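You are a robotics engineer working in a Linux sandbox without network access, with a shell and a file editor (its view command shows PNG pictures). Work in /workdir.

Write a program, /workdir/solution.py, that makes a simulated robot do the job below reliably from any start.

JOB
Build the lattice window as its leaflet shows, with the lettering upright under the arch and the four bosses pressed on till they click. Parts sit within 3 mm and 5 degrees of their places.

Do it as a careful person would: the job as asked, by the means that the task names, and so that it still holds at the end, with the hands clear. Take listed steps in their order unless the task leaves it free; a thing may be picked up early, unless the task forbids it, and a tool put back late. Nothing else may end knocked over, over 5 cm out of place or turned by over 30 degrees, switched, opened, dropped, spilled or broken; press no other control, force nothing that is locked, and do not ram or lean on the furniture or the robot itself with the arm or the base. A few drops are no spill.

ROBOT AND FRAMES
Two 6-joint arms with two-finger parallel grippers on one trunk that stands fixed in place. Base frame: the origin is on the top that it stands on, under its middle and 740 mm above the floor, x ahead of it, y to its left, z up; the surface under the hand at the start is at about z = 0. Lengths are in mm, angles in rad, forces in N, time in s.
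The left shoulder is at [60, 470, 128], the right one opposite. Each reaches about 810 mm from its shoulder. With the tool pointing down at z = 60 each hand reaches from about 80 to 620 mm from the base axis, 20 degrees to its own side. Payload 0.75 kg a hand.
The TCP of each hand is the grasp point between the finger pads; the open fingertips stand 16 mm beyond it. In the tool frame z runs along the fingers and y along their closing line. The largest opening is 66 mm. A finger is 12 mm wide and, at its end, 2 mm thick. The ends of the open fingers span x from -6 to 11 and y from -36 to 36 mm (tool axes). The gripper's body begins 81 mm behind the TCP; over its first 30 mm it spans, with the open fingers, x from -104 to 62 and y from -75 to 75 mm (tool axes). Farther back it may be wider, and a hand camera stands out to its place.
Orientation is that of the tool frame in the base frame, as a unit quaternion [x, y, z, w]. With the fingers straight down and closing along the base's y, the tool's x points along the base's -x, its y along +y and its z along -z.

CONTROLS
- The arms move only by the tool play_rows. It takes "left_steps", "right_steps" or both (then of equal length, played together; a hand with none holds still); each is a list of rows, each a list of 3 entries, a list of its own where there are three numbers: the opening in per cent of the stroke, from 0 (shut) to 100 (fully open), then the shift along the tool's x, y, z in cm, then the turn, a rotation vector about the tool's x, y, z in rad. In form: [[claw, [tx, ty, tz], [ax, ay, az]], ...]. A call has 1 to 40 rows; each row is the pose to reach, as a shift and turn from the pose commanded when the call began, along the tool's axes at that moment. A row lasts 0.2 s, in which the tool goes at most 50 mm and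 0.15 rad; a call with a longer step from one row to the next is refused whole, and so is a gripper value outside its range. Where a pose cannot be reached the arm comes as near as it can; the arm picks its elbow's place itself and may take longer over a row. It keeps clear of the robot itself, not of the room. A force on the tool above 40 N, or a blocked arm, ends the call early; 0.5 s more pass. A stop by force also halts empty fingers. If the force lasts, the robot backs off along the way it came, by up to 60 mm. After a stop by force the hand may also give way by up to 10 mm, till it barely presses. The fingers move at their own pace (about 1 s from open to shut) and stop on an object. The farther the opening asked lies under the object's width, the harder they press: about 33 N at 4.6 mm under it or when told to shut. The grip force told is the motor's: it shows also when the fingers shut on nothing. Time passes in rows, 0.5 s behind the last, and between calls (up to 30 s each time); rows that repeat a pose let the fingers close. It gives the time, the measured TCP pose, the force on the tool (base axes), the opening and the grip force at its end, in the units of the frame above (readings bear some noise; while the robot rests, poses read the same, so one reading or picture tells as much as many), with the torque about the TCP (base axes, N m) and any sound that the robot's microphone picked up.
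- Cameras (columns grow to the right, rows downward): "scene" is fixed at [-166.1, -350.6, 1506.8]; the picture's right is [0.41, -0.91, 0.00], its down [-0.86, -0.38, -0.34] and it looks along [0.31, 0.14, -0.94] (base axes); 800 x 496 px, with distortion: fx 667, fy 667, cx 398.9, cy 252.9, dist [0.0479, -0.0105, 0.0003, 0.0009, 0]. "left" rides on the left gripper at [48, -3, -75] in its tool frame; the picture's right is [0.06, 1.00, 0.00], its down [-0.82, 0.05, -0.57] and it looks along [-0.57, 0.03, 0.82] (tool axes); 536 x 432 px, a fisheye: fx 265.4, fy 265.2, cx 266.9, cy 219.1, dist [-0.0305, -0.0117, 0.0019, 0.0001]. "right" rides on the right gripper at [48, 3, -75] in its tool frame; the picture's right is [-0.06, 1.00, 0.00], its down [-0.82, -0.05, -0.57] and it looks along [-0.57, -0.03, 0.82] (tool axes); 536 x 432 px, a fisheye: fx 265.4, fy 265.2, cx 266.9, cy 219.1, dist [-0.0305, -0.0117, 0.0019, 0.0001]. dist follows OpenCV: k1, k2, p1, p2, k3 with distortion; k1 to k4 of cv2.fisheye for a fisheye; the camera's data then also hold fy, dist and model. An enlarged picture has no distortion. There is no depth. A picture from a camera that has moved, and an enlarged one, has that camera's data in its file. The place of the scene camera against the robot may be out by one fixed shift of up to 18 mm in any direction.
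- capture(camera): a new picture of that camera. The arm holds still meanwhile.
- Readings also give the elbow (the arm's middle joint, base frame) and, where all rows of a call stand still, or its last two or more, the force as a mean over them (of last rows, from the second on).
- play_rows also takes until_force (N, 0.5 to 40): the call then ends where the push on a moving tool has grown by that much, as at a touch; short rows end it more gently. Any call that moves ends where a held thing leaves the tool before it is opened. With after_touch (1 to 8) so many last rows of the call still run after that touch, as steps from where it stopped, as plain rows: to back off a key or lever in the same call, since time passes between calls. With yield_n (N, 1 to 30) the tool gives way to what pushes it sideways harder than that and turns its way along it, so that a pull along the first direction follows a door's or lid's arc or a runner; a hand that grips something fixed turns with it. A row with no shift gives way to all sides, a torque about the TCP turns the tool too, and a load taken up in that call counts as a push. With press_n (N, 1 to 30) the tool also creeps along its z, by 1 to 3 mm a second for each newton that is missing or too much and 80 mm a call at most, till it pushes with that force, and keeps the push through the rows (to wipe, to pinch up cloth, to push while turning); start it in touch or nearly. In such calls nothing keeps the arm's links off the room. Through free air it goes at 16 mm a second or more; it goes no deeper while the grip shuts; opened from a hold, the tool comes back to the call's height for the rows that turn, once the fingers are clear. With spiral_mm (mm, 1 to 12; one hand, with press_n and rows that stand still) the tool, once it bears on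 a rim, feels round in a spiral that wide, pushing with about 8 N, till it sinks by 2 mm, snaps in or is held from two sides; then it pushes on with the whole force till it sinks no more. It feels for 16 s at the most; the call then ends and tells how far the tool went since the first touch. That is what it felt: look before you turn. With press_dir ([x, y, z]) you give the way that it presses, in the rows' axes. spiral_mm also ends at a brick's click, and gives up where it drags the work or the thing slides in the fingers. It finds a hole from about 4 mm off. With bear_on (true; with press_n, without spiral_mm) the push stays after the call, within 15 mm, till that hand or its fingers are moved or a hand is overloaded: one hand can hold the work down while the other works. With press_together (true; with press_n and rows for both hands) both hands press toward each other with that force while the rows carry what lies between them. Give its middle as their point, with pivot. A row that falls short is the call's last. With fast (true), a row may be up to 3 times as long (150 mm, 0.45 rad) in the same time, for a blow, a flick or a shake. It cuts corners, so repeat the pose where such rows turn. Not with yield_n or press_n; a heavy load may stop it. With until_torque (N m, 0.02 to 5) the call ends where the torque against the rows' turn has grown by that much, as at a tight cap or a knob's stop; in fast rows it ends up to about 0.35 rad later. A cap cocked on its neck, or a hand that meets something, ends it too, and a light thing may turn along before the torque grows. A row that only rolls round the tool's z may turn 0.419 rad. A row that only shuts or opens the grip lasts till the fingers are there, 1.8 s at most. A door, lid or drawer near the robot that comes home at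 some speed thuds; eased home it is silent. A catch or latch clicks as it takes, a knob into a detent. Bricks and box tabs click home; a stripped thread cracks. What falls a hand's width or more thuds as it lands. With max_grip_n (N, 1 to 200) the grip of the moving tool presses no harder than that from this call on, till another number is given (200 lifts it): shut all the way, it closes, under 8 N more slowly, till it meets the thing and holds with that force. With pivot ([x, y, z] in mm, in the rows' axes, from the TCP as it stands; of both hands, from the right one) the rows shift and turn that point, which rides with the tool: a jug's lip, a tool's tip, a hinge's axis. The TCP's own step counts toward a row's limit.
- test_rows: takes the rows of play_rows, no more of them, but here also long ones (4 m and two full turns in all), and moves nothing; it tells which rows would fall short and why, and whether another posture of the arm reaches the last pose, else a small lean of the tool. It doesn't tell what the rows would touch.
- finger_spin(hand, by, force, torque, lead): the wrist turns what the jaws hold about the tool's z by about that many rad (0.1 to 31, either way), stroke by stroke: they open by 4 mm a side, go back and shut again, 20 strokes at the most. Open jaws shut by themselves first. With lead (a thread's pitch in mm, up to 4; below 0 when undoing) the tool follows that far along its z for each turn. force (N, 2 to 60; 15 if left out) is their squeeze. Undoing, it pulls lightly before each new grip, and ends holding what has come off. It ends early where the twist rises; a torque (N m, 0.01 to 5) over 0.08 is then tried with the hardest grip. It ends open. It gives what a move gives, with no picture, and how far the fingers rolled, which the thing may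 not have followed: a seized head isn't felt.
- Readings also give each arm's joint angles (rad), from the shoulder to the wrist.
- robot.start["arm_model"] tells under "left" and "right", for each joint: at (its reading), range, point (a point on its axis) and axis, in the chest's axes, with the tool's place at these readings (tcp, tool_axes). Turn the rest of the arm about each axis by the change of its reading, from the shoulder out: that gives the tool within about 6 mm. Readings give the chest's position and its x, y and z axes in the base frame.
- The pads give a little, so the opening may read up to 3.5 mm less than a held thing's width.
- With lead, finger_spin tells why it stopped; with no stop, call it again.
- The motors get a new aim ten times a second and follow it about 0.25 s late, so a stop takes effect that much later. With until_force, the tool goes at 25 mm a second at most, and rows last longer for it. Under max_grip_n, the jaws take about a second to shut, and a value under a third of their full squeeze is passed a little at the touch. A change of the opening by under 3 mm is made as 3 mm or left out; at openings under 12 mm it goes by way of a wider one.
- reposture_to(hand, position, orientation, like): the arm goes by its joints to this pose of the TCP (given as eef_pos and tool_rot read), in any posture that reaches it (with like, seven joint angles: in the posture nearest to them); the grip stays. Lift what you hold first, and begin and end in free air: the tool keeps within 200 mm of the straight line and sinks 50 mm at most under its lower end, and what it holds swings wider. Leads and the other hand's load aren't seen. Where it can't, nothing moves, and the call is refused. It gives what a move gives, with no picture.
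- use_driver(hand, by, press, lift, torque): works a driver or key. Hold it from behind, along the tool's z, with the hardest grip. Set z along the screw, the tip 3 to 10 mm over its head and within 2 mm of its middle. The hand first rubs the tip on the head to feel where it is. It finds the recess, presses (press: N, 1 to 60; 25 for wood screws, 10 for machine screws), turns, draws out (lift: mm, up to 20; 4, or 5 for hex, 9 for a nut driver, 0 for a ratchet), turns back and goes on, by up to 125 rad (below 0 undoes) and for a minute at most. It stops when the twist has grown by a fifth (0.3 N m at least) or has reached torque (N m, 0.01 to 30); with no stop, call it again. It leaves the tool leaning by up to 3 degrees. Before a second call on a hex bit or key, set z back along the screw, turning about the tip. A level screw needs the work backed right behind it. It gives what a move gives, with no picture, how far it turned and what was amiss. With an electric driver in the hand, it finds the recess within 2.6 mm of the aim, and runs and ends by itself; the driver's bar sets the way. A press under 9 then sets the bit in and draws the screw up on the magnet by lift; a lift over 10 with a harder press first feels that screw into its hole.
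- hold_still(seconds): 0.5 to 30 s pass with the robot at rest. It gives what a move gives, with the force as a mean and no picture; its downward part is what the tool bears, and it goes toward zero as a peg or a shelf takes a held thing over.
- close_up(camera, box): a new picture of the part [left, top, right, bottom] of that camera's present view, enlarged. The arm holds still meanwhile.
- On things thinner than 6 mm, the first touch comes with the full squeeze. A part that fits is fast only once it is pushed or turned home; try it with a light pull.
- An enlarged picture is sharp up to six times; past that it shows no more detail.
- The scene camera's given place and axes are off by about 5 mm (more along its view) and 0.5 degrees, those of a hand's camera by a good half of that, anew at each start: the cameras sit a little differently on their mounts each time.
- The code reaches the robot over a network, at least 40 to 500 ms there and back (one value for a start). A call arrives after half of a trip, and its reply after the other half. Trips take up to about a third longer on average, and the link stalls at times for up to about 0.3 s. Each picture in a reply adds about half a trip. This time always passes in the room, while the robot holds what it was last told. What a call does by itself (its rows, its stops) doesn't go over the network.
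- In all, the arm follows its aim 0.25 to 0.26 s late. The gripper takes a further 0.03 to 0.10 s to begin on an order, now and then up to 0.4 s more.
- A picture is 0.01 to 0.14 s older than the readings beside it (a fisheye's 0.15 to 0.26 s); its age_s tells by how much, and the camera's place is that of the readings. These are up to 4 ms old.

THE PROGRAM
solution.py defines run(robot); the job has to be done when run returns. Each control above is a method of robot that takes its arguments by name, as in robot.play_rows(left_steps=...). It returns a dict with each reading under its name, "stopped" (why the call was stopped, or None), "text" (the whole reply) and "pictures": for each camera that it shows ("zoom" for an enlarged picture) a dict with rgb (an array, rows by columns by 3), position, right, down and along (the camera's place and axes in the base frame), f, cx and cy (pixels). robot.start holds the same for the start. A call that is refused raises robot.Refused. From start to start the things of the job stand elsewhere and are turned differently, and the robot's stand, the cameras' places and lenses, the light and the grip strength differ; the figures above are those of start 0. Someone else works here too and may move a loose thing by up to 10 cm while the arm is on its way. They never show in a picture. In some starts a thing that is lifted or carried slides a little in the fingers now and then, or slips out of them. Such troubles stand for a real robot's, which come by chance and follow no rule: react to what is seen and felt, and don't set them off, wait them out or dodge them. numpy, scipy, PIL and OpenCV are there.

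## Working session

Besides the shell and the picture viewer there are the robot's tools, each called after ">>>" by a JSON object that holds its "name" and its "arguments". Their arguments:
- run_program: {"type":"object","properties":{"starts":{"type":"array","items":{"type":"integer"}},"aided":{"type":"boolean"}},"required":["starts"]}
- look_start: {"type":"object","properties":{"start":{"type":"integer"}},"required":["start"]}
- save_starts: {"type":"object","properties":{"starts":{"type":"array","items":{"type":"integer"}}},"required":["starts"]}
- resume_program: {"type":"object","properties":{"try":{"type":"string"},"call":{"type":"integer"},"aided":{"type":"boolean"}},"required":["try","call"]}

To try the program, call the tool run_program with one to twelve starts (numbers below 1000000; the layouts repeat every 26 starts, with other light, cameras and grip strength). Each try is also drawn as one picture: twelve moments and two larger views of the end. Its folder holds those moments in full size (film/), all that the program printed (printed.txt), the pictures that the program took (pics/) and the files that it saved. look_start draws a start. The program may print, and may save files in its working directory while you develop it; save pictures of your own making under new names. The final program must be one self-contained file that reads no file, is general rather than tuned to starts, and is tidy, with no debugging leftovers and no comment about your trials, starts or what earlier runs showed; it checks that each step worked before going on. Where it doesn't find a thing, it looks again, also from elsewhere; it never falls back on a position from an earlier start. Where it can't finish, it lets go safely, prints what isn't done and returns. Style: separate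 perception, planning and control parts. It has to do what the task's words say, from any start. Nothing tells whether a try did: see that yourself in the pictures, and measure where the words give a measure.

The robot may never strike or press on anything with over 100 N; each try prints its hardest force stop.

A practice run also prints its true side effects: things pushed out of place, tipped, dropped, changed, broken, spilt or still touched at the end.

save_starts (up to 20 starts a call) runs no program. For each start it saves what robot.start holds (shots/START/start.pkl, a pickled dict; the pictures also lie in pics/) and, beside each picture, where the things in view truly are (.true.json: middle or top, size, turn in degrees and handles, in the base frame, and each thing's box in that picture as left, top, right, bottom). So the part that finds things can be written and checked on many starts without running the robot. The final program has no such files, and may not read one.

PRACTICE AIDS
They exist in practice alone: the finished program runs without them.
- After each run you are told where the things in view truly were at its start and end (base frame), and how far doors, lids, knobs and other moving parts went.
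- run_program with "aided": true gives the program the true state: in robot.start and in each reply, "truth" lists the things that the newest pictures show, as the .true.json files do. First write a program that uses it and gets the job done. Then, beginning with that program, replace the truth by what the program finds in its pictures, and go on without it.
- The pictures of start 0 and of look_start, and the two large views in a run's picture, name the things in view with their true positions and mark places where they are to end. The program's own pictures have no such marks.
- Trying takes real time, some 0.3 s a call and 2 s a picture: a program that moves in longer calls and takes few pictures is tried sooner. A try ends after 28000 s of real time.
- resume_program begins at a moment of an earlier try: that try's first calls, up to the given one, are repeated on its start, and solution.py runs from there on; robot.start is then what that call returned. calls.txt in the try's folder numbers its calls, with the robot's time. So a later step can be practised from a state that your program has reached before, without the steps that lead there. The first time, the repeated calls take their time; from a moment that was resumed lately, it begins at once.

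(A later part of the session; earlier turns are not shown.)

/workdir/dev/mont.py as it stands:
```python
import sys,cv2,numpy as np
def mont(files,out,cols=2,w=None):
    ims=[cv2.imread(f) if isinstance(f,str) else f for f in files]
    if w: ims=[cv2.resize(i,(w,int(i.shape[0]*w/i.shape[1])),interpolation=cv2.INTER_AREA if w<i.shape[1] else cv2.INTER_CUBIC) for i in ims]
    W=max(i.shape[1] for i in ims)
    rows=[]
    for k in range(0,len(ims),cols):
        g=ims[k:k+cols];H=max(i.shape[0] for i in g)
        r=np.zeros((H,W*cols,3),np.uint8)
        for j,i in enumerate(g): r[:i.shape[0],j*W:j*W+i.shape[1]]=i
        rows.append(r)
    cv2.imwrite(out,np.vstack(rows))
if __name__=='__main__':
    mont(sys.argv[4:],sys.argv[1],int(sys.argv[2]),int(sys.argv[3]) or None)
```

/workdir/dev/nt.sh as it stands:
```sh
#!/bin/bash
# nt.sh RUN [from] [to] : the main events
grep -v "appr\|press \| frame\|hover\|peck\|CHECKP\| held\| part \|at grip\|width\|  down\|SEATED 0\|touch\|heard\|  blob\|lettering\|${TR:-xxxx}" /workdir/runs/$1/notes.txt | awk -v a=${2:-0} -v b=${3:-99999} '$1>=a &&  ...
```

>>> {"name": "run_program", "arguments": {"starts": [64,65,66,67,68,69,70,71,72,73,74,75], "aided": false}}

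```text
start 64: the program ran to its end; ended at 1224 s after 706 calls; force stops 0; side effects: none; picture: runs/033_start64/film.png
truly, at the start (base frame, mm): long lattice bar middle [226.0, 206.0, 8.0], turned 96.0 degrees; long lattice bar middle [283.0, 171.0, 8.0], turned -90.0 degrees; long lattice bar middle [106.0, 64.0, 8.0], turned -103.0 degrees; flowered lattice bar middle [237.0, -273.0, 8.0], turned -162.0 degrees; flowered lattice bar middle [177.0, -49.0, 8.0], turned 92.0 degrees; flowered lattice bar middle [216.0, -380.0, 8.0], turned 171.0 degrees; flowered lattice bar middle [282.0, -430.0, 8.0], turned -4.0 degrees; window jamb middle [300.0, -476.0, 8.0], turned -3.0 degrees; window jamb middle [244.0, -617.0, 8.0], turned -25.0 degrees; window sill middle [355.0, 258.0, 8.0], turned 104.0 degrees; arched lintel middle [443.0, 233.0, 8.0], turned -89.0 degrees; corner boss middle [440.0, -331.0, 8.0], turned -99.0 degrees; corner boss middle [457.0, -138.0, 8.0], turned 63.0 degrees; corner boss middle [469.0, -78.0, 8.0], turned -1.0 degrees; corner boss middle [499.0, -436.0, 8.0], turned 78.0 degrees; window frame middle [320.0, -100.0, 24.0], turned -90.0 degrees
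truly, at the end (base frame, mm): long lattice bar middle [320.0, -100.0, 14.0], turned 90.0 degrees; long lattice bar middle [282.0, -100.0, 14.0], turned -90.0 degrees; long lattice bar middle [358.0, -99.0, 14.0], turned -90.0 degrees; flowered lattice bar middle [319.0, -119.0, 14.0], turned -179.0 degrees; flowered lattice bar middle [321.0, -156.0, 14.0], turned 0.0 degrees; flowered lattice bar middle [319.0, -43.0, 14.0], turned -180.0 degrees; flowered lattice bar middle [319.0, -81.0, 14.0], turned 0.0 degrees; window jamb middle [320.0, -203.0, 30.0], turned 1.0 degrees; window jamb middle [318.0, 3.0, 30.0], turned 1.0 degrees; window sill middle [236.0, -101.0, 30.0], turned -89.0 degrees; arched lintel middle [415.0, -99.0, 30.0], turned -90.0 degrees; corner boss middle [403.0, 4.0, 47.0], turned -144.0 degrees; corner boss middle [404.0, -202.0, 47.0], turned -22.0 degrees; corner boss middle [237.0, -203.0, 47.0], turned -115.0 degrees; corner boss middle [235.0, 3.0, 47.0], turned 135.0 degrees; window frame middle [320.0, -100.0, 24.0], turned -90.0 degrees
Trying again, since the boss slipped out of the fingers.
The window is built.

start 65: the program ran to its end; ended at 1260 s after 673 calls; force stops 0; side effects: none; picture: runs/033_start65/film.png
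truly, at the start (base frame, mm): long lattice bar middle [62.0, 208.0, 8.0], turned 147.0 degrees; long lattice bar middle [246.0, 264.0, 8.0], turned -64.0 degrees; long lattice bar middle [322.0, 290.0, 8.0], turned -90.0 degrees; flowered lattice bar middle [305.0, -165.0, 8.0], turned 10.0 degrees; flowered lattice bar middle [124.0, -91.0, 8.0], turned 25.0 degrees; flowered lattice bar middle [515.0, -476.0, 8.0], turned 167.0 degrees; flowered lattice bar middle [194.0, -228.0, 8.0], turned -174.0 degrees; window jamb middle [268.0, -369.0, 8.0], turned -176.0 degrees; window jamb middle [298.0, -436.0, 8.0], turned -4.0 degrees; window sill middle [363.0, 274.0, 8.0], turned -89.0 degrees; arched lintel middle [509.0, 331.0, 8.0], turned 68.0 degrees; corner boss middle [190.0, -16.0, 8.0], turned 171.0 degrees; corner boss middle [533.0, -390.0, 8.0], turned -156.0 degrees; corner boss middle [398.0, -253.0, 8.0], turned -1.0 degrees; corner boss middle [446.0, -166.0, 8.0], turned 52.0 degrees; window frame middle [320.0, 0.0, 24.0], turned -90.0 degrees
truly, at the end (base frame, mm): long lattice bar middle [283.0, 1.0, 14.0], turned 90.0 degrees; long lattice bar middle [359.0, 1.0, 14.0], turned -90.0 degrees; long lattice bar middle [321.0, 1.0, 14.0], turned -90.0 degrees; flowered lattice bar middle [321.0, 20.0, 14.0], turned 0.0 degrees; flowered lattice bar middle [322.0, 57.0, 14.0], turned 0.0 degrees; flowered lattice bar middle [321.0, -18.0, 14.0], turned 180.0 degrees; flowered lattice bar middle [321.0, -56.0, 14.0], turned -180.0 degrees; window jamb middle [320.0, 104.0, 30.0], turned 0.0 degrees; window jamb middle [321.0, -102.0, 30.0], turned 0.0 degrees; window sill middle [236.0, 2.0, 30.0], turned -90.0 degrees; arched lintel middle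 [417.0, 1.0, 30.0], turned -90.0 degrees; corner boss middle [405.0, 103.0, 47.0], turned 143.0 degrees; corner boss middle [405.0, -103.0, 47.0], turned -58.0 degrees; corner boss middle [237.0, -102.0, 47.0], turned -1.0 degrees; corner boss middle [237.0, 104.0, 47.0], turned 160.0 degrees
The window is built.

start 66: the program ran to its end; ended at 1824 s after 950 calls; force stops 0; side effects: none; picture: runs/033_start66/film.png
truly, at the start (base frame, mm): long lattice bar middle [68.0, 298.0, 8.0], turned 53.0 degrees; long lattice bar middle [257.0, 332.0, 8.0], turned -75.0 degrees; long lattice bar middle [142.0, 13.0, 8.0], turned -72.0 degrees; flowered lattice bar middle [255.0, -182.0, 8.0], turned -170.0 degrees; flowered lattice bar middle [278.0, -253.0, 8.0], turned -4.0 degrees; flowered lattice bar middle [532.0, -292.0, 8.0], turned 13.0 degrees; flowered lattice bar middle [570.0, -403.0, 8.0], turned -152.0 degrees; window jamb middle [201.0, -335.0, 8.0], turned 19.0 degrees; window jamb middle [299.0, -414.0, 8.0], turned 2.0 degrees; window sill middle [341.0, 371.0, 8.0], turned 95.0 degrees; arched lintel middle [446.0, 379.0, 8.0], turned -98.0 degrees; corner boss middle [479.0, 12.0, 8.0], turned 57.0 degrees; corner boss middle [465.0, -143.0, 8.0], turned 49.0 degrees; corner boss middle [97.0, -174.0, 8.0], turned 156.0 degrees; corner boss middle [439.0, -221.0, 8.0], turned -89.0 degrees; window frame middle [320.0, 0.0, 24.0], turned -90.0 degrees
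truly, at the end (base frame, mm): long lattice bar middle [358.0, 0.0, 14.0], turned -90.0 degrees; long lattice bar middle [282.0, 0.0, 14.0], turned -89.0 degrees; long lattice bar middle [320.0, 0.0, 14.0], turned -90.0 degrees; flowered lattice bar middle [321.0, -19.0, 14.0], turned -179.0 degrees; flowered lattice bar middle [321.0, -57.0, 14.0], turned 0.0 degrees; flowered lattice bar middle [320.0, 58.0, 14.0], turned 0.0 degrees; flowered lattice bar middle [321.0, 19.0, 14.0], turned -179.0 degrees; window jamb middle [319.0, 103.0, 30.0], turned -179.0 degrees; window jamb middle [320.0, -103.0, 30.0], turned 1.0 degrees; window sill middle [236.0, -1.0, 30.0], turned -90.0 degrees; arched lintel middle [415.0, 2.0, 30.0], turned -90.0 degrees; corner boss middle [495.0, 58.0, 8.0], turned 28.0 degrees; corner boss middle [235.0, 103.0, 47.0], turned 89.0 degrees; corner boss middle [405.0, -102.0, 47.0], turned 113.0 degrees; corner boss middle [237.0, -103.0, 47.0], turned -46.0 degrees
Trying again, since the boss slipped out of the fingers.
Trying again, since the boss is not where it was.
Trying again, since the boss is not where it was.
Trying again, since the boss is not where it was.
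Trying again, since the boss is not where it was.
Trying again, since the boss is not where it was.
Trying again, since the boss is not where it was.
Trying again, since the boss is not where it was.
The window is not finished: too many tries with a boss failed; not in place: 1 x boss.

start 67: the program ran to its end; ended at 1159 s after 711 calls; force stops 0; side effects: none; picture: runs/033_start67/film.png
truly, at the start (base frame, mm): long lattice bar middle [219.0, 384.0, 8.0], turned -77.0 degrees; long lattice bar middle [276.0, 409.0, 8.0], turned -89.0 degrees; long lattice bar middle [101.0, 269.0, 8.0], turned 84.0 degrees; flowered lattice bar middle [152.0, 42.0, 8.0], turned 79.0 degrees; flowered lattice bar middle [302.0, -107.0, 8.0], turned 144.0 degrees; flowered lattice bar middle [479.0, -326.0, 8.0], turned -16.0 degrees; flowered lattice bar middle [367.0, -215.0, 8.0], turned 2.0 degrees; window jamb middle [102.0, -251.0, 8.0], turned -131.0 degrees; window jamb middle [371.0, -451.0, 8.0], turned -141.0 degrees; window sill middle [371.0, 378.0, 8.0], turned -90.0 degrees; arched lintel middle [509.0, 400.0, 8.0], turned -84.0 degrees; corner boss middle [448.0, 167.0, 8.0], turned 168.0 degrees; corner boss middle [453.0, 80.0, 8.0], turned 124.0 degrees; corner boss middle [602.0, -221.0, 8.0], turned -172.0 degrees; corner boss middle [427.0, -110.0, 8.0], turned -160.0 degrees; window frame middle [320.0, 100.0, 24.0], turned -90.0 degrees
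truly, at the end (base frame, mm): long lattice bar middle [357.0, 100.0, 14.0], turned -90.0 degrees; long lattice bar middle [319.0, 100.0, 14.0], turned -90.0 degrees; long lattice bar middle [281.0, 100.0, 14.0], turned 90.0 degrees; flowered lattice bar middle [319.0, 157.0, 14.0], turned 180.0 degrees; flowered lattice bar middle [318.0, 119.0, 14.0], turned -180.0 degrees; flowered lattice bar middle [319.0, 81.0, 14.0], turned -180.0 degrees; flowered lattice bar middle [319.0, 43.0, 14.0], turned 0.0 degrees; window jamb middle [319.0, -3.0, 30.0], turned 180.0 degrees; window jamb middle [319.0, 202.0, 30.0], turned 0.0 degrees; window sill middle [234.0, 99.0, 30.0], turned -90.0 degrees; arched lintel middle [414.0, 99.0, 30.0], turned -90.0 degrees; corner boss middle [235.0, 203.0, 47.0], turned -157.0 degrees; corner boss middle [403.0, 203.0, 47.0], turned 158.0 degrees; corner boss middle [403.0, -3.0, 47.0], turned -149.0 degrees; corner boss middle [235.0, -3.0, 47.0], turned -135.0 degrees; window frame middle [319.0, 100.0, 24.0], turned -90.0 degrees
The window is built.

start 68: the program ran to its end; ended at 1058 s after 574 calls; force stops 0; side effects: none; picture: runs/033_start68/film.png
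truly, at the start (base frame, mm): long lattice bar middle [116.0, 239.0, 8.0], turned 33.0 degrees; long lattice bar middle [245.0, 262.0, 8.0], turned -81.0 degrees; long lattice bar middle [309.0, 242.0, 8.0], turned -95.0 degrees; flowered lattice bar middle [305.0, -190.0, 8.0], turned 0.0 degrees; flowered lattice bar middle [477.0, -60.0, 8.0], turned 89.0 degrees; flowered lattice bar middle [309.0, -159.0, 8.0], turned 3.0 degrees; flowered lattice bar middle [260.0, -316.0, 8.0], turned 4.0 degrees; window jamb middle [316.0, -371.0, 8.0], turned -3.0 degrees; window jamb middle [385.0, -464.0, 8.0], turned -178.0 degrees; window sill middle [381.0, 312.0, 8.0], turned -97.0 degrees; arched lintel middle [492.0, 364.0, 8.0], turned -83.0 degrees; corner boss middle [367.0, -230.0, 8.0], turned -23.0 degrees; corner boss middle [258.0, -276.0, 8.0], turned 97.0 degrees; corner boss middle [98.0, -38.0, 8.0], turned 17.0 degrees; corner boss middle [511.0, -287.0, 8.0], turned 4.0 degrees; window frame middle [320.0, 0.0, 24.0], turned -90.0 degrees
truly, at the end (base frame, mm): long lattice bar middle [321.0, 1.0, 14.0], turned 90.0 degrees; long lattice bar middle [359.0, 1.0, 14.0], turned -90.0 degrees; long lattice bar middle [283.0, 1.0, 14.0], turned -90.0 degrees; flowered lattice bar middle [321.0, -18.0, 14.0], turned 0.0 degrees; flowered lattice bar middle [321.0, 58.0, 14.0], turned 0.0 degrees; flowered lattice bar middle [321.0, -56.0, 14.0], turned 0.0 degrees; flowered lattice bar middle [321.0, 20.0, 14.0], turned 0.0 degrees; window jamb middle [321.0, 104.0, 30.0], turned 180.0 degrees; window jamb middle [322.0, -102.0, 30.0], turned -180.0 degrees; window sill middle [237.0, 2.0, 30.0], turned -90.0 degrees; arched lintel middle [417.0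, 2.0, 30.0], turned -90.0 degrees; corner boss middle [237.0, -102.0, 47.0], turned 8.0 degrees; corner boss middle [405.0, -102.0, 47.0], turned 114.0 degrees; corner boss middle [405.0, 104.0, 47.0], turned -25.0 degrees; corner boss middle [237.0, 104.0, 47.0], turned 44.0 degrees
The window is built.

start 69: the program ran to its end; ended at 1405 s after 708 calls; force stops 0; side effects: none; picture: runs/033_start69/film.png
truly, at the start (base frame, mm): long lattice bar middle [103.0, 133.0, 8.0], turned -123.0 degrees; long lattice bar middle [251.0, 251.0, 8.0], turned -98.0 degrees; long lattice bar middle [297.0, 313.0, 8.0], turned -92.0 degrees; flowered lattice bar middle [480.0, 12.0, 8.0], turned 95.0 degrees; flowered lattice bar middle [228.0, -213.0, 8.0], turned 15.0 degrees; flowered lattice bar middle [250.0, -273.0, 8.0], turned 5.0 degrees; flowered lattice bar middle [282.0, -346.0, 8.0], turned 166.0 degrees; window jamb middle [283.0, -550.0, 8.0], turned 141.0 degrees; window jamb middle [313.0, -434.0, 8.0], turned -8.0 degrees; window sill middle [375.0, 397.0, 8.0], turned 84.0 degrees; arched lintel middle [484.0, 267.0, 8.0], turned -92.0 degrees; corner boss middle [279.0, -151.0, 8.0], turned -86.0 degrees; corner boss middle [436.0, -233.0, 8.0], turned 25.0 degrees; corner boss middle [385.0, -169.0, 8.0], turned 58.0 degrees; window frame middle [320.0, 0.0, 24.0], turned -90.0 degrees; window leaflet middle [646.0, -26.0, 133.0], turned -93.0 degrees
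truly, at the end (base frame, mm): long lattice bar middle [359.0, -1.0, 14.0], turned -90.0 degrees; long lattice bar middle [321.0, -1.0, 14.0], turned -90.0 degrees; long lattice bar middle [283.0, -1.0, 14.0], turned -90.0 degrees; flowered lattice bar middle [321.0, 56.0, 14.0], turned -180.0 degrees; flowered lattice bar middle [321.0, 18.0, 14.0], turned 0.0 degrees; flowered lattice bar middle [321.0, -58.0, 14.0], turned 0.0 degrees; flowered lattice bar middle [322.0, -20.0, 14.0], turned 180.0 degrees; window jamb middle [321.0, 102.0, 30.0], turned 0.0 degrees; window jamb middle [321.0, -104.0, 30.0], turned 0.0 degrees; window sill middle [238.0, -2.0, 30.0], turned -90.0 degrees; arched lintel middle [418.0, -2.0, 30.0], turned -90.0 degrees; corner boss middle [405.0, -104.0, 47.0], turned -112.0 degrees; corner boss middle [405.0, 102.0, 47.0], turned 65.0 degrees; corner boss middle [237.0, 102.0, 47.0], turned -45.0 degrees; corner boss middle [237.0, -104.0, 47.0], turned 91.0 degrees
The window is built.

start 70: the program ran to its end; ended at 1278 s after 725 calls; force stops 0; side effects: none; picture: runs/033_start70/film.png
truly, at the start (base frame, mm): long lattice bar middle [115.0, 264.0, 8.0], turned 92.0 degrees; long lattice bar middle [468.0, 432.0, 8.0], turned 87.0 degrees; long lattice bar middle [292.0, 295.0, 8.0], turned -27.0 degrees; flowered lattice bar middle [280.0, -86.0, 8.0], turned -4.0 degrees; flowered lattice bar middle [300.0, -134.0, 8.0], turned -10.0 degrees; flowered lattice bar middle [281.0, -189.0, 8.0], turned -1.0 degrees; flowered lattice bar middle [299.0, -226.0, 8.0], turned 4.0 degrees; window jamb middle [143.0, -293.0, 8.0], turned -164.0 degrees; window jamb middle [447.0, -452.0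, 8.0], turned 13.0 degrees; window sill middle [494.0, 104.0, 8.0], turned -95.0 degrees; arched lintel middle [311.0, 524.0, 8.0], turned -57.0 degrees; corner boss middle [446.0, -134.0, 8.0], turned -38.0 degrees; corner boss middle [554.0, -114.0, 8.0], turned 23.0 degrees; corner boss middle [438.0, -257.0, 8.0], turned 23.0 degrees; corner boss middle [372.0, -309.0, 8.0], turned -75.0 degrees; window frame middle [320.0, 100.0, 24.0], turned -90.0 degrees
truly, at the end (base frame, mm): long lattice bar middle [359.0, 100.0, 14.0], turned 90.0 degrees; long lattice bar middle [321.0, 100.0, 14.0], turned 90.0 degrees; long lattice bar middle [283.0, 100.0, 14.0], turned -90.0 degrees; flowered lattice bar middle [320.0, 119.0, 14.0], turned -180.0 degrees; flowered lattice bar middle [321.0, 81.0, 14.0], turned -180.0 degrees; flowered lattice bar middle [321.0, 156.0, 14.0], turned 180.0 degrees; flowered lattice bar middle [321.0, 43.0, 14.0], turned -180.0 degrees; window jamb middle [321.0, 203.0, 30.0], turned 0.0 degrees; window jamb middle [321.0, -3.0, 30.0], turned 0.0 degrees; window sill middle [236.0, 100.0, 30.0], turned -90.0 degrees; arched lintel middle [417.0, 100.0, 30.0], turned -90.0 degrees; corner boss middle [404.0, -3.0, 47.0], turned -24.0 degrees; corner boss middle [404.0, 203.0, 47.0], turned 112.0 degrees; corner boss middle [236.0, -3.0, 47.0], turned 68.0 degrees; corner boss middle [236.0, 203.0, 47.0], turned -23.0 degrees; window frame middle [320.0, 100.0, 24.0], turned -90.0 degrees
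The window is built.

start 71: the program ran to its end; ended at 1583 s after 896 calls; force stops 0; side effects: none; picture: runs/033_start71/film.png
truly, at the start (base frame, mm): long lattice bar middle [139.0, 18.0, 8.0], turned -61.0 degrees; long lattice bar middle [155.0, 245.0, 8.0], turned 122.0 degrees; long lattice bar middle [467.0, 142.0, 8.0], turned 74.0 degrees; flowered lattice bar middle [383.0, -208.0, 8.0], turned -1.0 degrees; flowered lattice bar middle [203.0, -182.0, 8.0], turned -27.0 degrees; flowered lattice bar middle [461.0, -421.0, 8.0], turned -86.0 degrees; flowered lattice bar middle [404.0, -299.0, 8.0], turned -168.0 degrees; window jamb middle [253.0, -371.0, 8.0], turned 178.0 degrees; window jamb middle [289.0, -441.0, 8.0], turned -178.0 degrees; window sill middle [336.0, 335.0, 8.0], turned -83.0 degrees; arched lintel middle [527.0, 395.0, 8.0], turned -120.0 degrees; corner boss middle [447.0, -120.0, 8.0], turned -87.0 degrees; corner boss middle [611.0, -292.0, 8.0], turned 145.0 degrees; corner boss middle [502.0, -179.0, 8.0], turned 60.0 degrees; window frame middle [320.0, 0.0, 24.0], turned -90.0 degrees; window leaflet middle [633.0, -46.0, 133.0], turned -89.0 degrees
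truly, at the end (base frame, mm): long lattice bar middle [282.0, 1.0, 14.0], turned -90.0 degrees; long lattice bar middle [320.0, 0.0, 14.0], turned 90.0 degrees; long lattice bar middle [358.0, 0.0, 14.0], turned -90.0 degrees; flowered lattice bar middle [319.0, 20.0, 14.0], turned 0.0 degrees; flowered lattice bar middle [320.0, -19.0, 14.0], turned 180.0 degrees; flowered lattice bar middle [320.0, -57.0, 14.0], turned 180.0 degrees; flowered lattice bar middle [320.0, 58.0, 14.0], turned 180.0 degrees; window jamb middle [320.0, 103.0, 30.0], turned 0.0 degrees; window jamb middle [319.0, -103.0, 30.0], turned 180.0 degrees; window sill middle [235.0, 0.0, 30.0], turned -90.0 degrees; arched lintel middle [416.0, -1.0, 30.0], turned -90.0 degrees; corner boss middle [403.0, -103.0, 47.0], turned 112.0 degrees; corner boss middle [235.0, -102.0, 47.0], turned 157.0 degrees; corner boss middle [404.0, 103.0, 47.0], turned 33.0 degrees; corner boss middle [236.0, 104.0, 47.0], turned 90.0 degrees
Trying again, since the long bar is not where it was.
Trying again, since the jamb slipped out of the fingers.
Trying again, since the boss slipped out of the fingers.
Trying again, since the boss slipped out of the fingers.
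The window is built.

start 72: the program ran to its end; ended at 1278 s after 746 calls; force stops 0; side effects: none; picture: runs/033_start72/film.png
truly, at the start (base frame, mm): long lattice bar middle [158.0, 83.0, 8.0], turned -97.0 degrees; long lattice bar middle [248.0, 328.0, 8.0], turned -91.0 degrees; long lattice bar middle [55.0, 247.0, 8.0], turned 110.0 degrees; flowered lattice bar middle [372.0, -494.0, 8.0], turned -116.0 degrees; flowered lattice bar middle [222.0, -251.0, 8.0], turned 1.0 degrees; flowered lattice bar middle [279.0, -290.0, 8.0], turned 175.0 degrees; flowered lattice bar middle [80.0, -106.0, 8.0], turned -149.0 degrees; window jamb middle [326.0, -387.0, 8.0], turned 0.0 degrees; window jamb middle [552.0, -449.0, 8.0], turned 58.0 degrees; window sill middle [364.0, 339.0, 8.0], turned 80.0 degrees; arched lintel middle [465.0, 312.0, 8.0], turned -92.0 degrees; corner boss middle [460.0, 12.0, 8.0], turned -64.0 degrees; corner boss middle [259.0, -169.0, 8.0], turned -76.0 degrees; corner boss middle [467.0, -170.0, 8.0], turned -25.0 degrees; corner boss middle [284.0, -498.0, 8.0], turned -105.0 degrees; window frame middle [320.0, 0.0, 24.0], turned -90.0 degrees
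truly, at the end (base frame, mm): long lattice bar middle [358.0, 1.0, 14.0], turned -90.0 degrees; long lattice bar middle [320.0, 1.0, 14.0], turned -90.0 degrees; long lattice bar middle [282.0, 1.0, 14.0], turned 90.0 degrees; flowered lattice bar middle [320.0, -56.0, 14.0], turned 180.0 degrees; flowered lattice bar middle [319.0, -18.0, 14.0], turned 0.0 degrees; flowered lattice bar middle [319.0, 20.0, 14.0], turned 180.0 degrees; flowered lattice bar middle [320.0, 58.0, 14.0], turned 180.0 degrees; window jamb middle [320.0, -102.0, 30.0], turned 0.0 degrees; window jamb middle [320.0, 104.0, 30.0], turned 180.0 degrees; window sill middle [235.0, 2.0, 30.0], turned -90.0 degrees; arched lintel middle [415.0, 1.0, 30.0], turned -90.0 degrees; corner boss middle [404.0, 104.0, 47.0], turned -67.0 degrees; corner boss middle [404.0, -102.0, 47.0], turned -91.0 degrees; corner boss middle [236.0, 104.0, 47.0], turned 30.0 degrees; corner boss middle [236.0, -102.0, 47.0], turned -44.0 degrees
Trying again, since the long bar is not where it was.
The window is built.

start 73: the program ran to its end; ended at 1567 s after 869 calls; force stops 0; side effects: none; picture: runs/033_start73/film.png
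truly, at the start (base frame, mm): long lattice bar middle [114.0, 143.0, 8.0], turned -86.0 degrees; long lattice bar middle [215.0, 166.0, 8.0], turned -86.0 degrees; long lattice bar middle [159.0, 249.0, 8.0], turned 95.0 degrees; flowered lattice bar middle [181.0, -314.0, 8.0], turned 53.0 degrees; flowered lattice bar middle [540.0, -457.0, 8.0], turned 95.0 degrees; flowered lattice bar middle [417.0, -321.0, 8.0], turned 12.0 degrees; flowered lattice bar middle [323.0, -449.0, 8.0], turned -1.0 degrees; window jamb middle [372.0, -493.0, 8.0], turned 0.0 degrees; window jamb middle [261.0, -631.0, 8.0], turned 88.0 degrees; window sill middle [350.0, 179.0, 8.0], turned 96.0 degrees; arched lintel middle [452.0, 257.0, 8.0], turned -86.0 degrees; corner boss middle [271.0, -323.0, 8.0], turned -166.0 degrees; corner boss middle [393.0, -256.0, 8.0], turned -7.0 degrees; corner boss middle [414.0, -604.0, 8.0], turned 86.0 degrees; corner boss middle [459.0, -542.0, 8.0], turned 155.0 degrees; window frame middle [320.0, -100.0, 24.0], turned -90.0 degrees
truly, at the end (base frame, mm): long lattice bar middle [359.0, -100.0, 14.0], turned -90.0 degrees; long lattice bar middle [321.0, -101.0, 14.0], turned -90.0 degrees; long lattice bar middle [283.0, -101.0, 14.0], turned -90.0 degrees; flowered lattice bar middle [321.0, -157.0, 14.0], turned 0.0 degrees; flowered lattice bar middle [321.0, -44.0, 14.0], turned -180.0 degrees; flowered lattice bar middle [320.0, -82.0, 14.0], turned 0.0 degrees; flowered lattice bar middle [321.0, -120.0, 14.0], turned 1.0 degrees; window jamb middle [321.0, 2.0, 30.0], turned 0.0 degrees; window jamb middle [321.0, -204.0, 30.0], turned -180.0 degrees; window sill middle [237.0, -101.0, 30.0], turned -90.0 degrees;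 arched lintel middle [417.0, -101.0, 30.0], turned -90.0 degrees; corner boss middle [404.0, 3.0, 47.0], turned -153.0 degrees; corner boss middle [236.0, 2.0, 47.0], turned 45.0 degrees; corner boss middle [237.0, -204.0, 47.0], turned 157.0 degrees; corner boss middle [405.0, -203.0, 47.0], turned -157.0 degrees; window frame middle [320.0, -101.0, 24.0], turned -90.0 degrees
The window is built.

start 74: the program ran to its end; ended at 1627 s after 982 calls; force stops 0; side effects: none; picture: runs/033_start74/film.png
truly, at the start (base frame, mm): long lattice bar middle [201.0, 383.0, 8.0], turned -93.0 degrees; long lattice bar middle [270.0, 337.0, 8.0], turned -98.0 degrees; long lattice bar middle [351.0, 432.0, 8.0], turned 87.0 degrees; flowered lattice bar middle [272.0, -43.0, 8.0], turned 3.0 degrees; flowered lattice bar middle [342.0, -219.0, 8.0], turned -178.0 degrees; flowered lattice bar middle [354.0, -156.0, 8.0], turned 178.0 degrees; flowered lattice bar middle [533.0, -190.0, 8.0], turned -110.0 degrees; window jamb middle [277.0, -283.0, 8.0], turned 1.0 degrees; window jamb middle [270.0, -346.0, 8.0], turned 6.0 degrees; window sill middle [79.0, 177.0, 8.0], turned -53.0 degrees; arched lintel middle [431.0, 445.0, 8.0], turned -91.0 degrees; corner boss middle [353.0, -102.0, 8.0], turned -83.0 degrees; corner boss middle [467.0, -120.0, 8.0], turned 29.0 degrees; corner boss middle [220.0, -89.0, 8.0], turned -123.0 degrees; corner boss middle [281.0, -468.0, 8.0], turned 27.0 degrees; window frame middle [320.0, 100.0, 24.0], turned -90.0 degrees
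truly, at the end (base frame, mm): long lattice bar middle [358.0, 100.0, 14.0], turned 90.0 degrees; long lattice bar middle [320.0, 101.0, 14.0], turned -90.0 degrees; long lattice bar middle [282.0, 101.0, 14.0], turned 90.0 degrees; flowered lattice bar middle [321.0, 157.0, 14.0], turned 0.0 degrees; flowered lattice bar middle [319.0, 44.0, 14.0], turned 0.0 degrees; flowered lattice bar middle [321.0, 81.0, 14.0], turned 0.0 degrees; flowered lattice bar middle [321.0, 120.0, 14.0], turned 0.0 degrees; window jamb middle [321.0, 203.0, 30.0], turned 180.0 degrees; window jamb middle [320.0, -3.0, 30.0], turned 0.0 degrees; window sill middle [237.0, 101.0, 30.0], turned -90.0 degrees; arched lintel middle [417.0, 99.0, 30.0], turned -90.0 degrees; corner boss middle [405.0, 203.0, 47.0], turned -40.0 degrees; corner boss middle [404.0, -3.0, 47.0], turned 37.0 degrees; corner boss middle [237.0, 204.0, 47.0], turned -135.0 degrees; corner boss middle [236.0, -2.0, 47.0], turned 86.0 degrees; window frame middle [320.0, 100.0, 24.0], turned -90.0 degrees
Trying again, since the long bar is not where it was.
Trying again, since the sill slipped out of the fingers.
The window is built.

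start 75: the program ran to its end; ended at 1455 s after 787 calls; force stops 0; side effects: none; picture: runs/033_start75/film.png
truly, at the start (base frame, mm): long lattice bar middle [243.0, 374.0, 8.0], turned -109.0 degrees; long lattice bar middle [94.0, 141.0, 8.0], turned 47.0 degrees; long lattice bar middle [330.0, 295.0, 8.0], turned -93.0 degrees; flowered lattice bar middle [199.0, -166.0, 8.0], turned 162.0 degrees; flowered lattice bar middle [421.0, -220.0, 8.0], turned 4.0 degrees; flowered lattice bar middle [525.0, -389.0, 8.0], turned -151.0 degrees; flowered lattice bar middle [142.0, -287.0, 8.0], turned 156.0 degrees; window jamb middle [320.0, -412.0, 8.0], turned -15.0 degrees; window jamb middle [299.0, -562.0, 8.0], turned -18.0 degrees; window sill middle [376.0, 315.0, 8.0], turned -93.0 degrees; arched lintel middle [494.0, 312.0, 8.0], turned -67.0 degrees; corner boss middle [425.0, -168.0, 8.0], turned 172.0 degrees; corner boss middle [501.0, 37.0, 8.0], turned 8.0 degrees; corner boss middle [405.0, -279.0, 8.0], turned -136.0 degrees; corner boss middle [367.0, -347.0, 8.0], turned -97.0 degrees; window frame middle [320.0, 0.0, 24.0], turned -90.0 degrees
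truly, at the end (base frame, mm): long lattice bar middle [321.0, 0.0, 14.0], turned -90.0 degrees; long lattice bar middle [359.0, 0.0, 14.0], turned 90.0 degrees; long lattice bar middle [283.0, 0.0, 14.0], turned -90.0 degrees; flowered lattice bar middle [321.0, -19.0, 14.0], turned 180.0 degrees; flowered lattice bar middle [321.0, -56.0, 14.0], turned 0.0 degrees; flowered lattice bar middle [321.0, 58.0, 14.0], turned 180.0 degrees; flowered lattice bar middle [321.0, 19.0, 14.0], turned 0.0 degrees; window jamb middle [321.0, 103.0, 30.0], turned 180.0 degrees; window jamb middle [320.0, -103.0, 30.0], turned 0.0 degrees; window sill middle [237.0, 1.0, 30.0], turned -90.0 degrees; arched lintel middle [416.0, 0.0, 30.0], turned -90.0 degrees; corner boss middle [237.0, 104.0, 47.0], turned 143.0 degrees; corner boss middle [405.0, 103.0, 47.0], turned 23.0 degrees; corner boss middle [236.0, -102.0, 47.0], turned -89.0 degrees; corner boss middle [404.0, -103.0, 47.0], turned -66.0 degrees
Trying again, since the long bar slipped out of the fingers.
Trying again, since the flowered bar slipped out of the fingers.
The window is built.
```

```bash
cd /workdir && dev/nt.sh 033_start66 | tail -60
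```

```text
3 find_frame -0.72 0.79 [321.1 6.5 11.1]
73 MOVE lo left 0.12 s1 from [143.5 19.5] to [321.1 6.5] grip 0.00 0.00
107 MOVE lo left 0.14 s0 from [256.7 339. ] to [283.1 6.4] grip 0.00 0.00
187 MOVE lo left 7.20 s2 from [ 90.8 333.1] to [359.1 6.7] grip -38.00 0.00
191 MOVE lo left 2.73 s2 from [ 67.6 302.6] to [359.1 6.7] grip -38.00 0.00
236 MOVE fl right 0.16 s2 from [ 257.1 -175.7] to [321.2 -12.5] grip 19.00 0.00
271 MOVE fl right 0.16 s3 from [ 280.9 -247.1] to [321.3 -50.5] grip -19.00 0.00
303 MOVE fl right 0.24 s1 from [ 572.8 -395.8] to [321. 25.5] grip -19.00 0.00
330 MOVE fl right 1.50 s0 from [ 534.2 -285. ] to [320.9 63.5] grip -19.00 0.15
357 MOVE jamb right 0.14 s1 from [ 302.5 -408.4] to [321.5 -96.5] grip 0.00 0.00
380 MOVE jamb right 5.84 sNone from [ 204.3 -328.9] to [133.3 3.4] grip 0.00 0.00
407 MOVE jamb left 0.13 s0 from [134. 3.1] to [320.7 109.5] grip 0.00 0.00
443 MOVE sill left 0.20 s0 from [340. 377.5] to [237.1 6.2] grip 0.00 0.00
471 MOVE lintel left 1.27 s0 from [433.3 387. ] to [405.1 6.8] grip 0.00 0.15
503 MOVE boss right 0.14 s3 from [ 98.8 -168. ] to [405.5 -96.2] grip 0.00 0.00
569 MOVE boss right 0.14 s2 from [ 441. -214.5] to [237.5 -96.8] grip 0.00 0.00
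593 MOVE boss right 2.41 s0 from [ 466.9 -136.7] to [236.7 109.2] grip 0.00 0.28
635 MOVE boss left 2.88 s1 from [481.3 19.1] to [404.7 109.8] grip 0.00 0.28
648 SLIP [406.1 106.8 82.1]
648 MISHAP the boss slipped out of the fingers
658   FOUND [('boss', 2, 0.77, [498.0, 62.0, 0.0], 44)]
664   FOUND [('boss', 2, 0.69, [497.0, 61.0, 0.0], 22)]
665 MOVE boss left 8.34 sNone from [496.7 60.9] to [456.3 236.4] grip 0.00 0.40
669 MISHAP the boss is not where it was
679   FOUND [('boss', 2, 0.79, [497.0, 63.0, 0.0], 58)]
685   FOUND [('boss', 2, 0.71, [497.0, 61.0, 0.0], 20)]
686 MOVE boss left 11.32 sNone from [497. 61.3] to [456.3 236.4] grip 0.00 0.40
691 MISHAP the boss is not where it was
765   FOUND [('boss', 2, 0.79, [497.0, 64.0, 0.0], 59)]
773   FOUND [('boss', 2, 0.73, [496.0, 61.0, 0.0], -3)]
774 MOVE boss left 14.09 sNone from [495.8 60.9] to [456.3 236.4] grip 0.00 0.20
781 MISHAP the boss is not where it was
792   FOUND [('boss', 2, 0.78, [497.0, 64.0, 0.0], 64)]
798   FOUND [('boss', 2, 0.7, [497.0, 61.0, 0.0], 18)]
799 MOVE boss left 11.97 sNone from [496.9 61.4] to [456.3 236.4] grip 0.00 0.40
804 MISHAP the boss is not where it was
814   FOUND [('boss', 2, 0.77, [498.0, 62.0, 0.0], 27)]
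820   FOUND [('boss', 2, 0.7, [497.0, 61.0, 0.0], 20)]
821 MOVE boss left 13.80 sNone from [497. 61.3] to [456.3 236.4] grip 0.00 0.40
823 MISHAP the boss is not where it was
897   FOUND [('boss', 2, 0.8, [497.0, 62.0, 0.0], 24)]
905   FOUND [('boss', 2, 0.7, [497.0, 61.0, 0.0], 22)]
906 MOVE boss left 14.35 sNone from [496.7 61.3] to [456.3 236.4] grip 0.00 0.40
911 MISHAP the boss is not where it was
921   FOUND [('boss', 2, 0.79, [497.0, 62.0, 0.0], 29)]
927   FOUND [('boss', 2, 0.75, [497.0, 61.0, 0.0], 18)]
928 MOVE boss left 11.30 sNone from [496.7 61.1] to [456.3 236.4] grip 0.00 0.28
933 MISHAP the boss is not where it was
943   FOUND [('boss', 2, 0.8, [497.0, 62.0, 0.0], 30)]
949   FOUND [('boss', 2, 0.79, [496.0, 61.0, 0.0], 0)]
```

```bash
cd /workdir && cat dev/show.py; n=$(grep -n SLIP runs/033_start66/notes.txt | head -1 | cut -d: -f1); sed -n "$((n-12)),$((n+45))p" runs/033_start66/notes.txt | cut -c1-170
```

```text
"""show.py RUN cols width call call ... : pictures with the fitted overlays"""
from load import *
d=rundir(sys.argv[1]);_,F=pickle.load(open(d+'/log.pkl','rb'));ims=[]
for c in map(int,sys.argv[4:]):
    fs=[(f,r) for f in F for r in f['pics'] if r[0]==c]
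    if not fs: im=cv2.imread(file_of(d,c))
    else:
        p=pic_of(d,fs[-1][1])
        im=draw(p,[(shp(n),p.pose@inv(r[2])@f['pose']@M) for f,r in fs[-2:] for n,M in f['shape']],2)
    cv2.putText(im,str(c),(5,40),0,1.4,(0,255,255),2);ims.append(im)
mont(ims,'/workdir/dev/a.jpg',int(sys.argv[2]),int(sys.argv[3]))
635 CHECKPOINT t 1183.20 cpu 72.98
635 MOVE boss left 2.88 seat 1 from [481.3 19.1] to [404.7 109.8] grip 0.00 0.28
637   part 0.79 124.00 [ 0.4 1. 0.1 -1.6 0.7 -0. ]
638    appr [1.2 1.7] 2.13 0.16 0.38 [-4.1 0.2 -1.6 3.3 4.6 -3.7]
639    appr [ 1.4 -0. ] 1.59 0.37 0.86 [-0.2 -2.5 3.7 -4.9 -8.7 1.7]
640    appr [-1.5 0.6] 1.63 -3.41 -3.19 [ 2.2 -1.9 14.3 -3.6 -9.8 4.4]
641    appr [ 0.3 -0.2] 0.42 1.88 1.93 [-0.3 -0.6 -5.3 0.4 4.9 0.2]
642   part 0.76 124.00 [-0.2 0.1 -0.3 -0.9 0.9 0. ]
643   at grip [ 0.3 0.6 0.5 -1.6 -1.9 -0.8]
644   width 21.10
646   held 0.82 0.82 75.00 [ 0. -0.2 0. -0.3 -2.1 0.2]
648    TEXT stopped in row 8 (left hand): the held thing left the tool; the commanded pose is now the measured one
648 SLIP [406.1 106.8 82.1]
648 MISHAP the boss slipped out of the fingers
658   blob boss 2 0.77 [497.9 62.3 0. ] 24.41
658   FOUND [('boss', 2, 0.77, [498.0, 62.0, 0.0], 44)]
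664   blob boss 2 0.69 [496.7 60.9 0. ] 24.38
664   FOUND [('boss', 2, 0.69, [497.0, 61.0, 0.0], 22)]
665 CHECKPOINT t 1242.00 cpu 76.02
665 MOVE boss left 8.34 seat None from [496.7 60.9] to [456.3 236.4] grip 0.00 0.40
667   part 0.56 108.00 [-1.7 5.2 4.6 -0.2 -0.7 20.4]
668    appr [0.3 0.5] 0.78 0.05 0.40 [-2.6 -1.8 2.9 7.3 -2.9 -4. ]
669   part 0.38 106.00 [ 0.4 0. 1.3 -0.6 -0.3 0.5]
669 MISHAP the boss is not where it was
679   blob boss 2 0.79 [497.2 63.4 0. ] 24.23
679   FOUND [('boss', 2, 0.79, [497.0, 63.0, 0.0], 58)]
685   blob boss 2 0.71 [497. 61.3 0. ] 24.57
685   FOUND [('boss', 2, 0.71, [497.0, 61.0, 0.0], 20)]
686 CHECKPOINT t 1283.10 cpu 78.75
686 MOVE boss left 11.32 seat None from [497. 61.3] to [456.3 236.4] grip 0.00 0.40
688   part 0.60 107.00 [-2.2 5. 4.5 -0.4 -0.6 18.4]
689    appr [0.7 0.2] 0.92 4.28 4.82 [ 0.1 -9.7 3.5 -4.9 -3.2 5.4]
690    appr [-1.2 -1.1] 1.68 1.01 1.11 [ 2.6 -2.6 1.4 1.1 -0.6 -1.1]
691   part 0.36 107.00 [ 0.1 -0.1 1.1 -0.2 -0.4 0.7]
691 MISHAP the boss is not where it was
765   blob boss 2 0.79 [497.5 63.8 0. ] 25.50
765   FOUND [('boss', 2, 0.79, [497.0, 64.0, 0.0], 59)]
773   blob boss 2 0.73 [495.8 60.9 0. ] 25.06
773   FOUND [('boss', 2, 0.73, [496.0, 61.0, 0.0], -3)]
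774 CHECKPOINT t 1463.80 cpu 86.20
774 MOVE boss left 14.09 seat None from [495.8 60.9] to [456.3 236.4] grip 0.00 0.20
777   part 0.45 109.00 [ 0.2 -0.4 0.1 0.4 -0. 0.1]
778    appr [-1.9 -1.2] 2.22 -0.52 -0.47 [ 3.8 -1.1 3.5 -0.5 -1.6 3.7]
779    appr [-0.2 -1.6] 1.75 2.01 2.29 [ 1.5 0.6 -8.3 2.5 4.7 2.2]
780    appr [0.2 0.5] 0.63 -1.02 -0.97 [-1.1 0.8 1.7 0.8 -1.7 -3.5]
781   part 0.43 109.00 [-0.2 -0.3 -0.5 1.2 0. -0.1]
781 MISHAP the boss is not where it was
792   blob boss 2 0.78 [497. 63.5 0. ] 25.46
792   FOUND [('boss', 2, 0.78, [497.0, 64.0, 0.0], 64)]
798   blob boss 2 0.70 [496.9 61.4 0. ] 24.85
798   FOUND [('boss', 2, 0.7, [497.0, 61.0, 0.0], 18)]
799 CHECKPOINT t 1520.10 cpu 89.19
799 MOVE boss left 11.97 seat None from [496.9 61.4] to [456.3 236.4] grip 0.00 0.40
801   part 0.47 109.00 [-3.9 4.1 5.3 0.2 -0.8 22.8]
802    appr [-0.1 -1.4] 1.55 3.13 3.47 [ 0.8 -3.9 -3.9 4.6 2.2 -5. ]
803    appr [-0.8 -0.5] 1.01 -0.53 -0.37 [ 3. 0.5 0.9 -5.7 0.2 7.6]
804   part 0.33 108.00 [-0.8 -0.2 1.1 -0.9 -0.4 0.7]
804 MISHAP the boss is not where it was
```

```bash
cd /workdir/dev && python3 show.py 033_start66 4 1400 654 656 658 660 662 664 667 669
```

```text
(no output)
```

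View /workdir/dev/a.jpg

```text
read_image /workdir/dev/a.jpg failed: ret.returncode=1, ret.stderr=b'convert: the picture is 5600x2256 pixels; each side may be at most 4096\n'
```

```bash
cd /workdir/dev && python3 show.py 033_start66 3 480 658 660 662 664 667 669
```

```text
(no output)
```

View /workdir/dev/a.jpg

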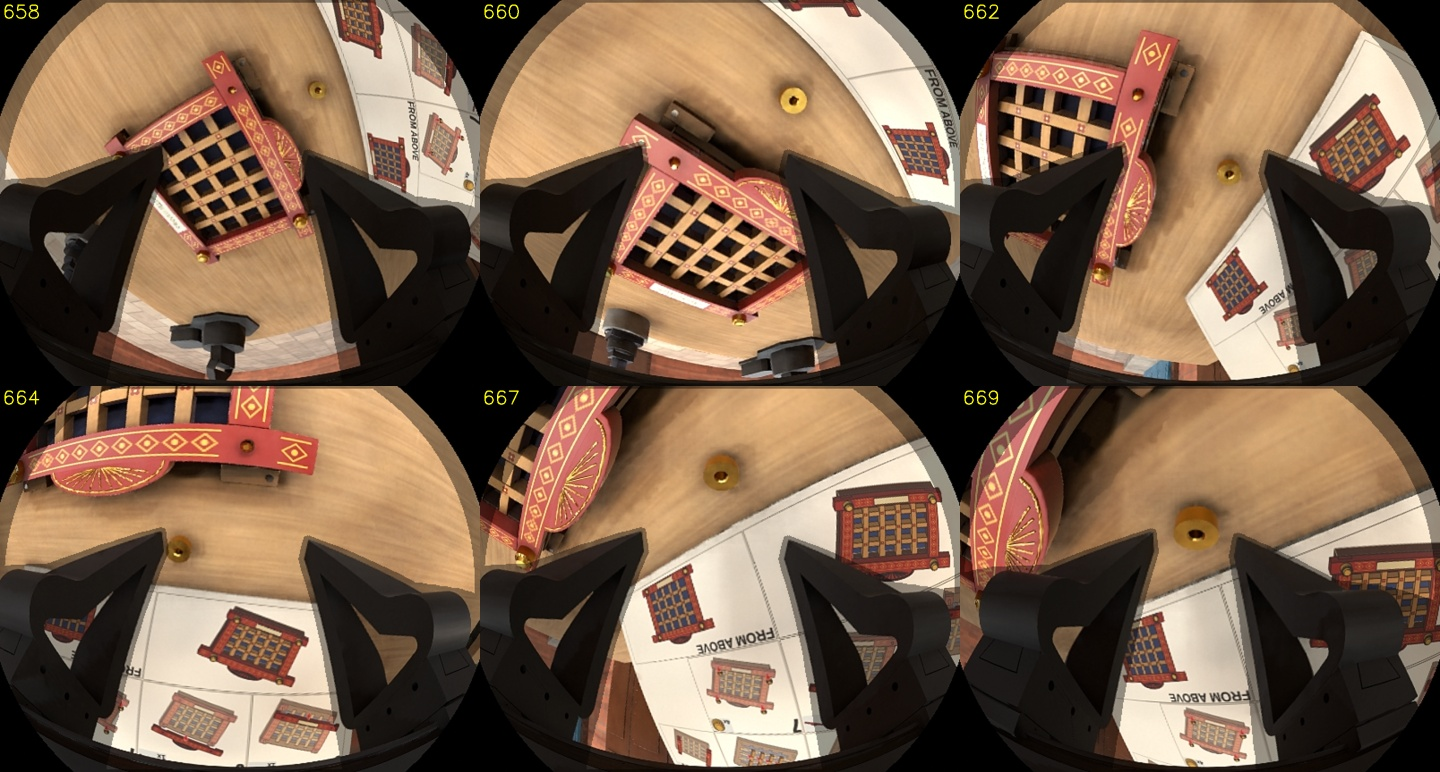

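```bash
cd /workdir/dev && cat load.py && grep -h "TRUE corner boss" ../runs/03*/notes.txt | awk '{print $7, $NF}' | sort | uniq -c | sort -rn | head -20
```

```text
import sys,glob,pickle,time,json,os
sys.path.insert(0,'/workdir/dev')
from mont import mont
for f in sorted(glob.glob('/workdir/src/*.py'))+['/workdir/dev/harness.py']: exec(compile(open(f).read(),f,'exec'))
np.set_printoptions(precision=2,suppress=True,linewidth=220)
def draw(pic,items,scale=2,others=()):
    im=cv2.resize(np.clip(pic.rgb*(0.6+0.4*pic.usable[...,None]),0,255).astype(np.uint8)[:,:,::-1],None,fx=scale,fy=scale,interpolation=cv2.INTER_CUBIC)
    for i,(sh,T) in enumerate(items):
        p=EdgeProbe(pic,sh,T,list(others)+[b for j,b in enumerate(items) if j!=i],4)
        if not p.count:continue
        m,t=p.match(np.zeros(p.count),1.)
        for o,tt,w in zip(p.origin,t,p.weight):
            c=(0,255,0) if tt>.45 else (255,0,255)
            if w<.2:c=(255,255,0)
            x,y=np.rint((o+.5)*scale-.5).astype(int);im[y:y+2,x:x+2]=c
    return im
def truth_of(s):
    th={}
    for f in glob.glob(f'/workdir/shots/{s}/pics/*.true.json'):
        for t in json.load(open(f))['things']: th[(t['name'],tuple(t['centre']))]=t
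    return list(th.values())
class Fake:
    Refused=KeyError
    def __init__(s,n): s.start=pickle.load(open(f'/workdir/shots/{n}/start.pkl','rb'));s.start['truth']=truth_of(n)
def shp(n): return FRAME if n=='frame' else SHAPES[n]
def pic_of(d,rec):
    call,meta,T,m=rec
    f=file_of(d,call)
    p=Picture(dict(meta,rgb=cv2.imread(f)[:,:,::-1]));p.pose=T
    if m:p.mask_fingers(T@m[0],m[1])
    return p
def rundir(n): return sorted(glob.glob(f'/workdir/runs/{n}*'))[0]
def file_of(d,call): return f'{d}/own/{call}.png'
if os.path.exists('/workdir/dev/a.jpg'): os.remove('/workdir/dev/a.jpg')
     32 8.0] 153
     32 8.0] 0
     32 11.0] 90
      2 8.0] 180
```

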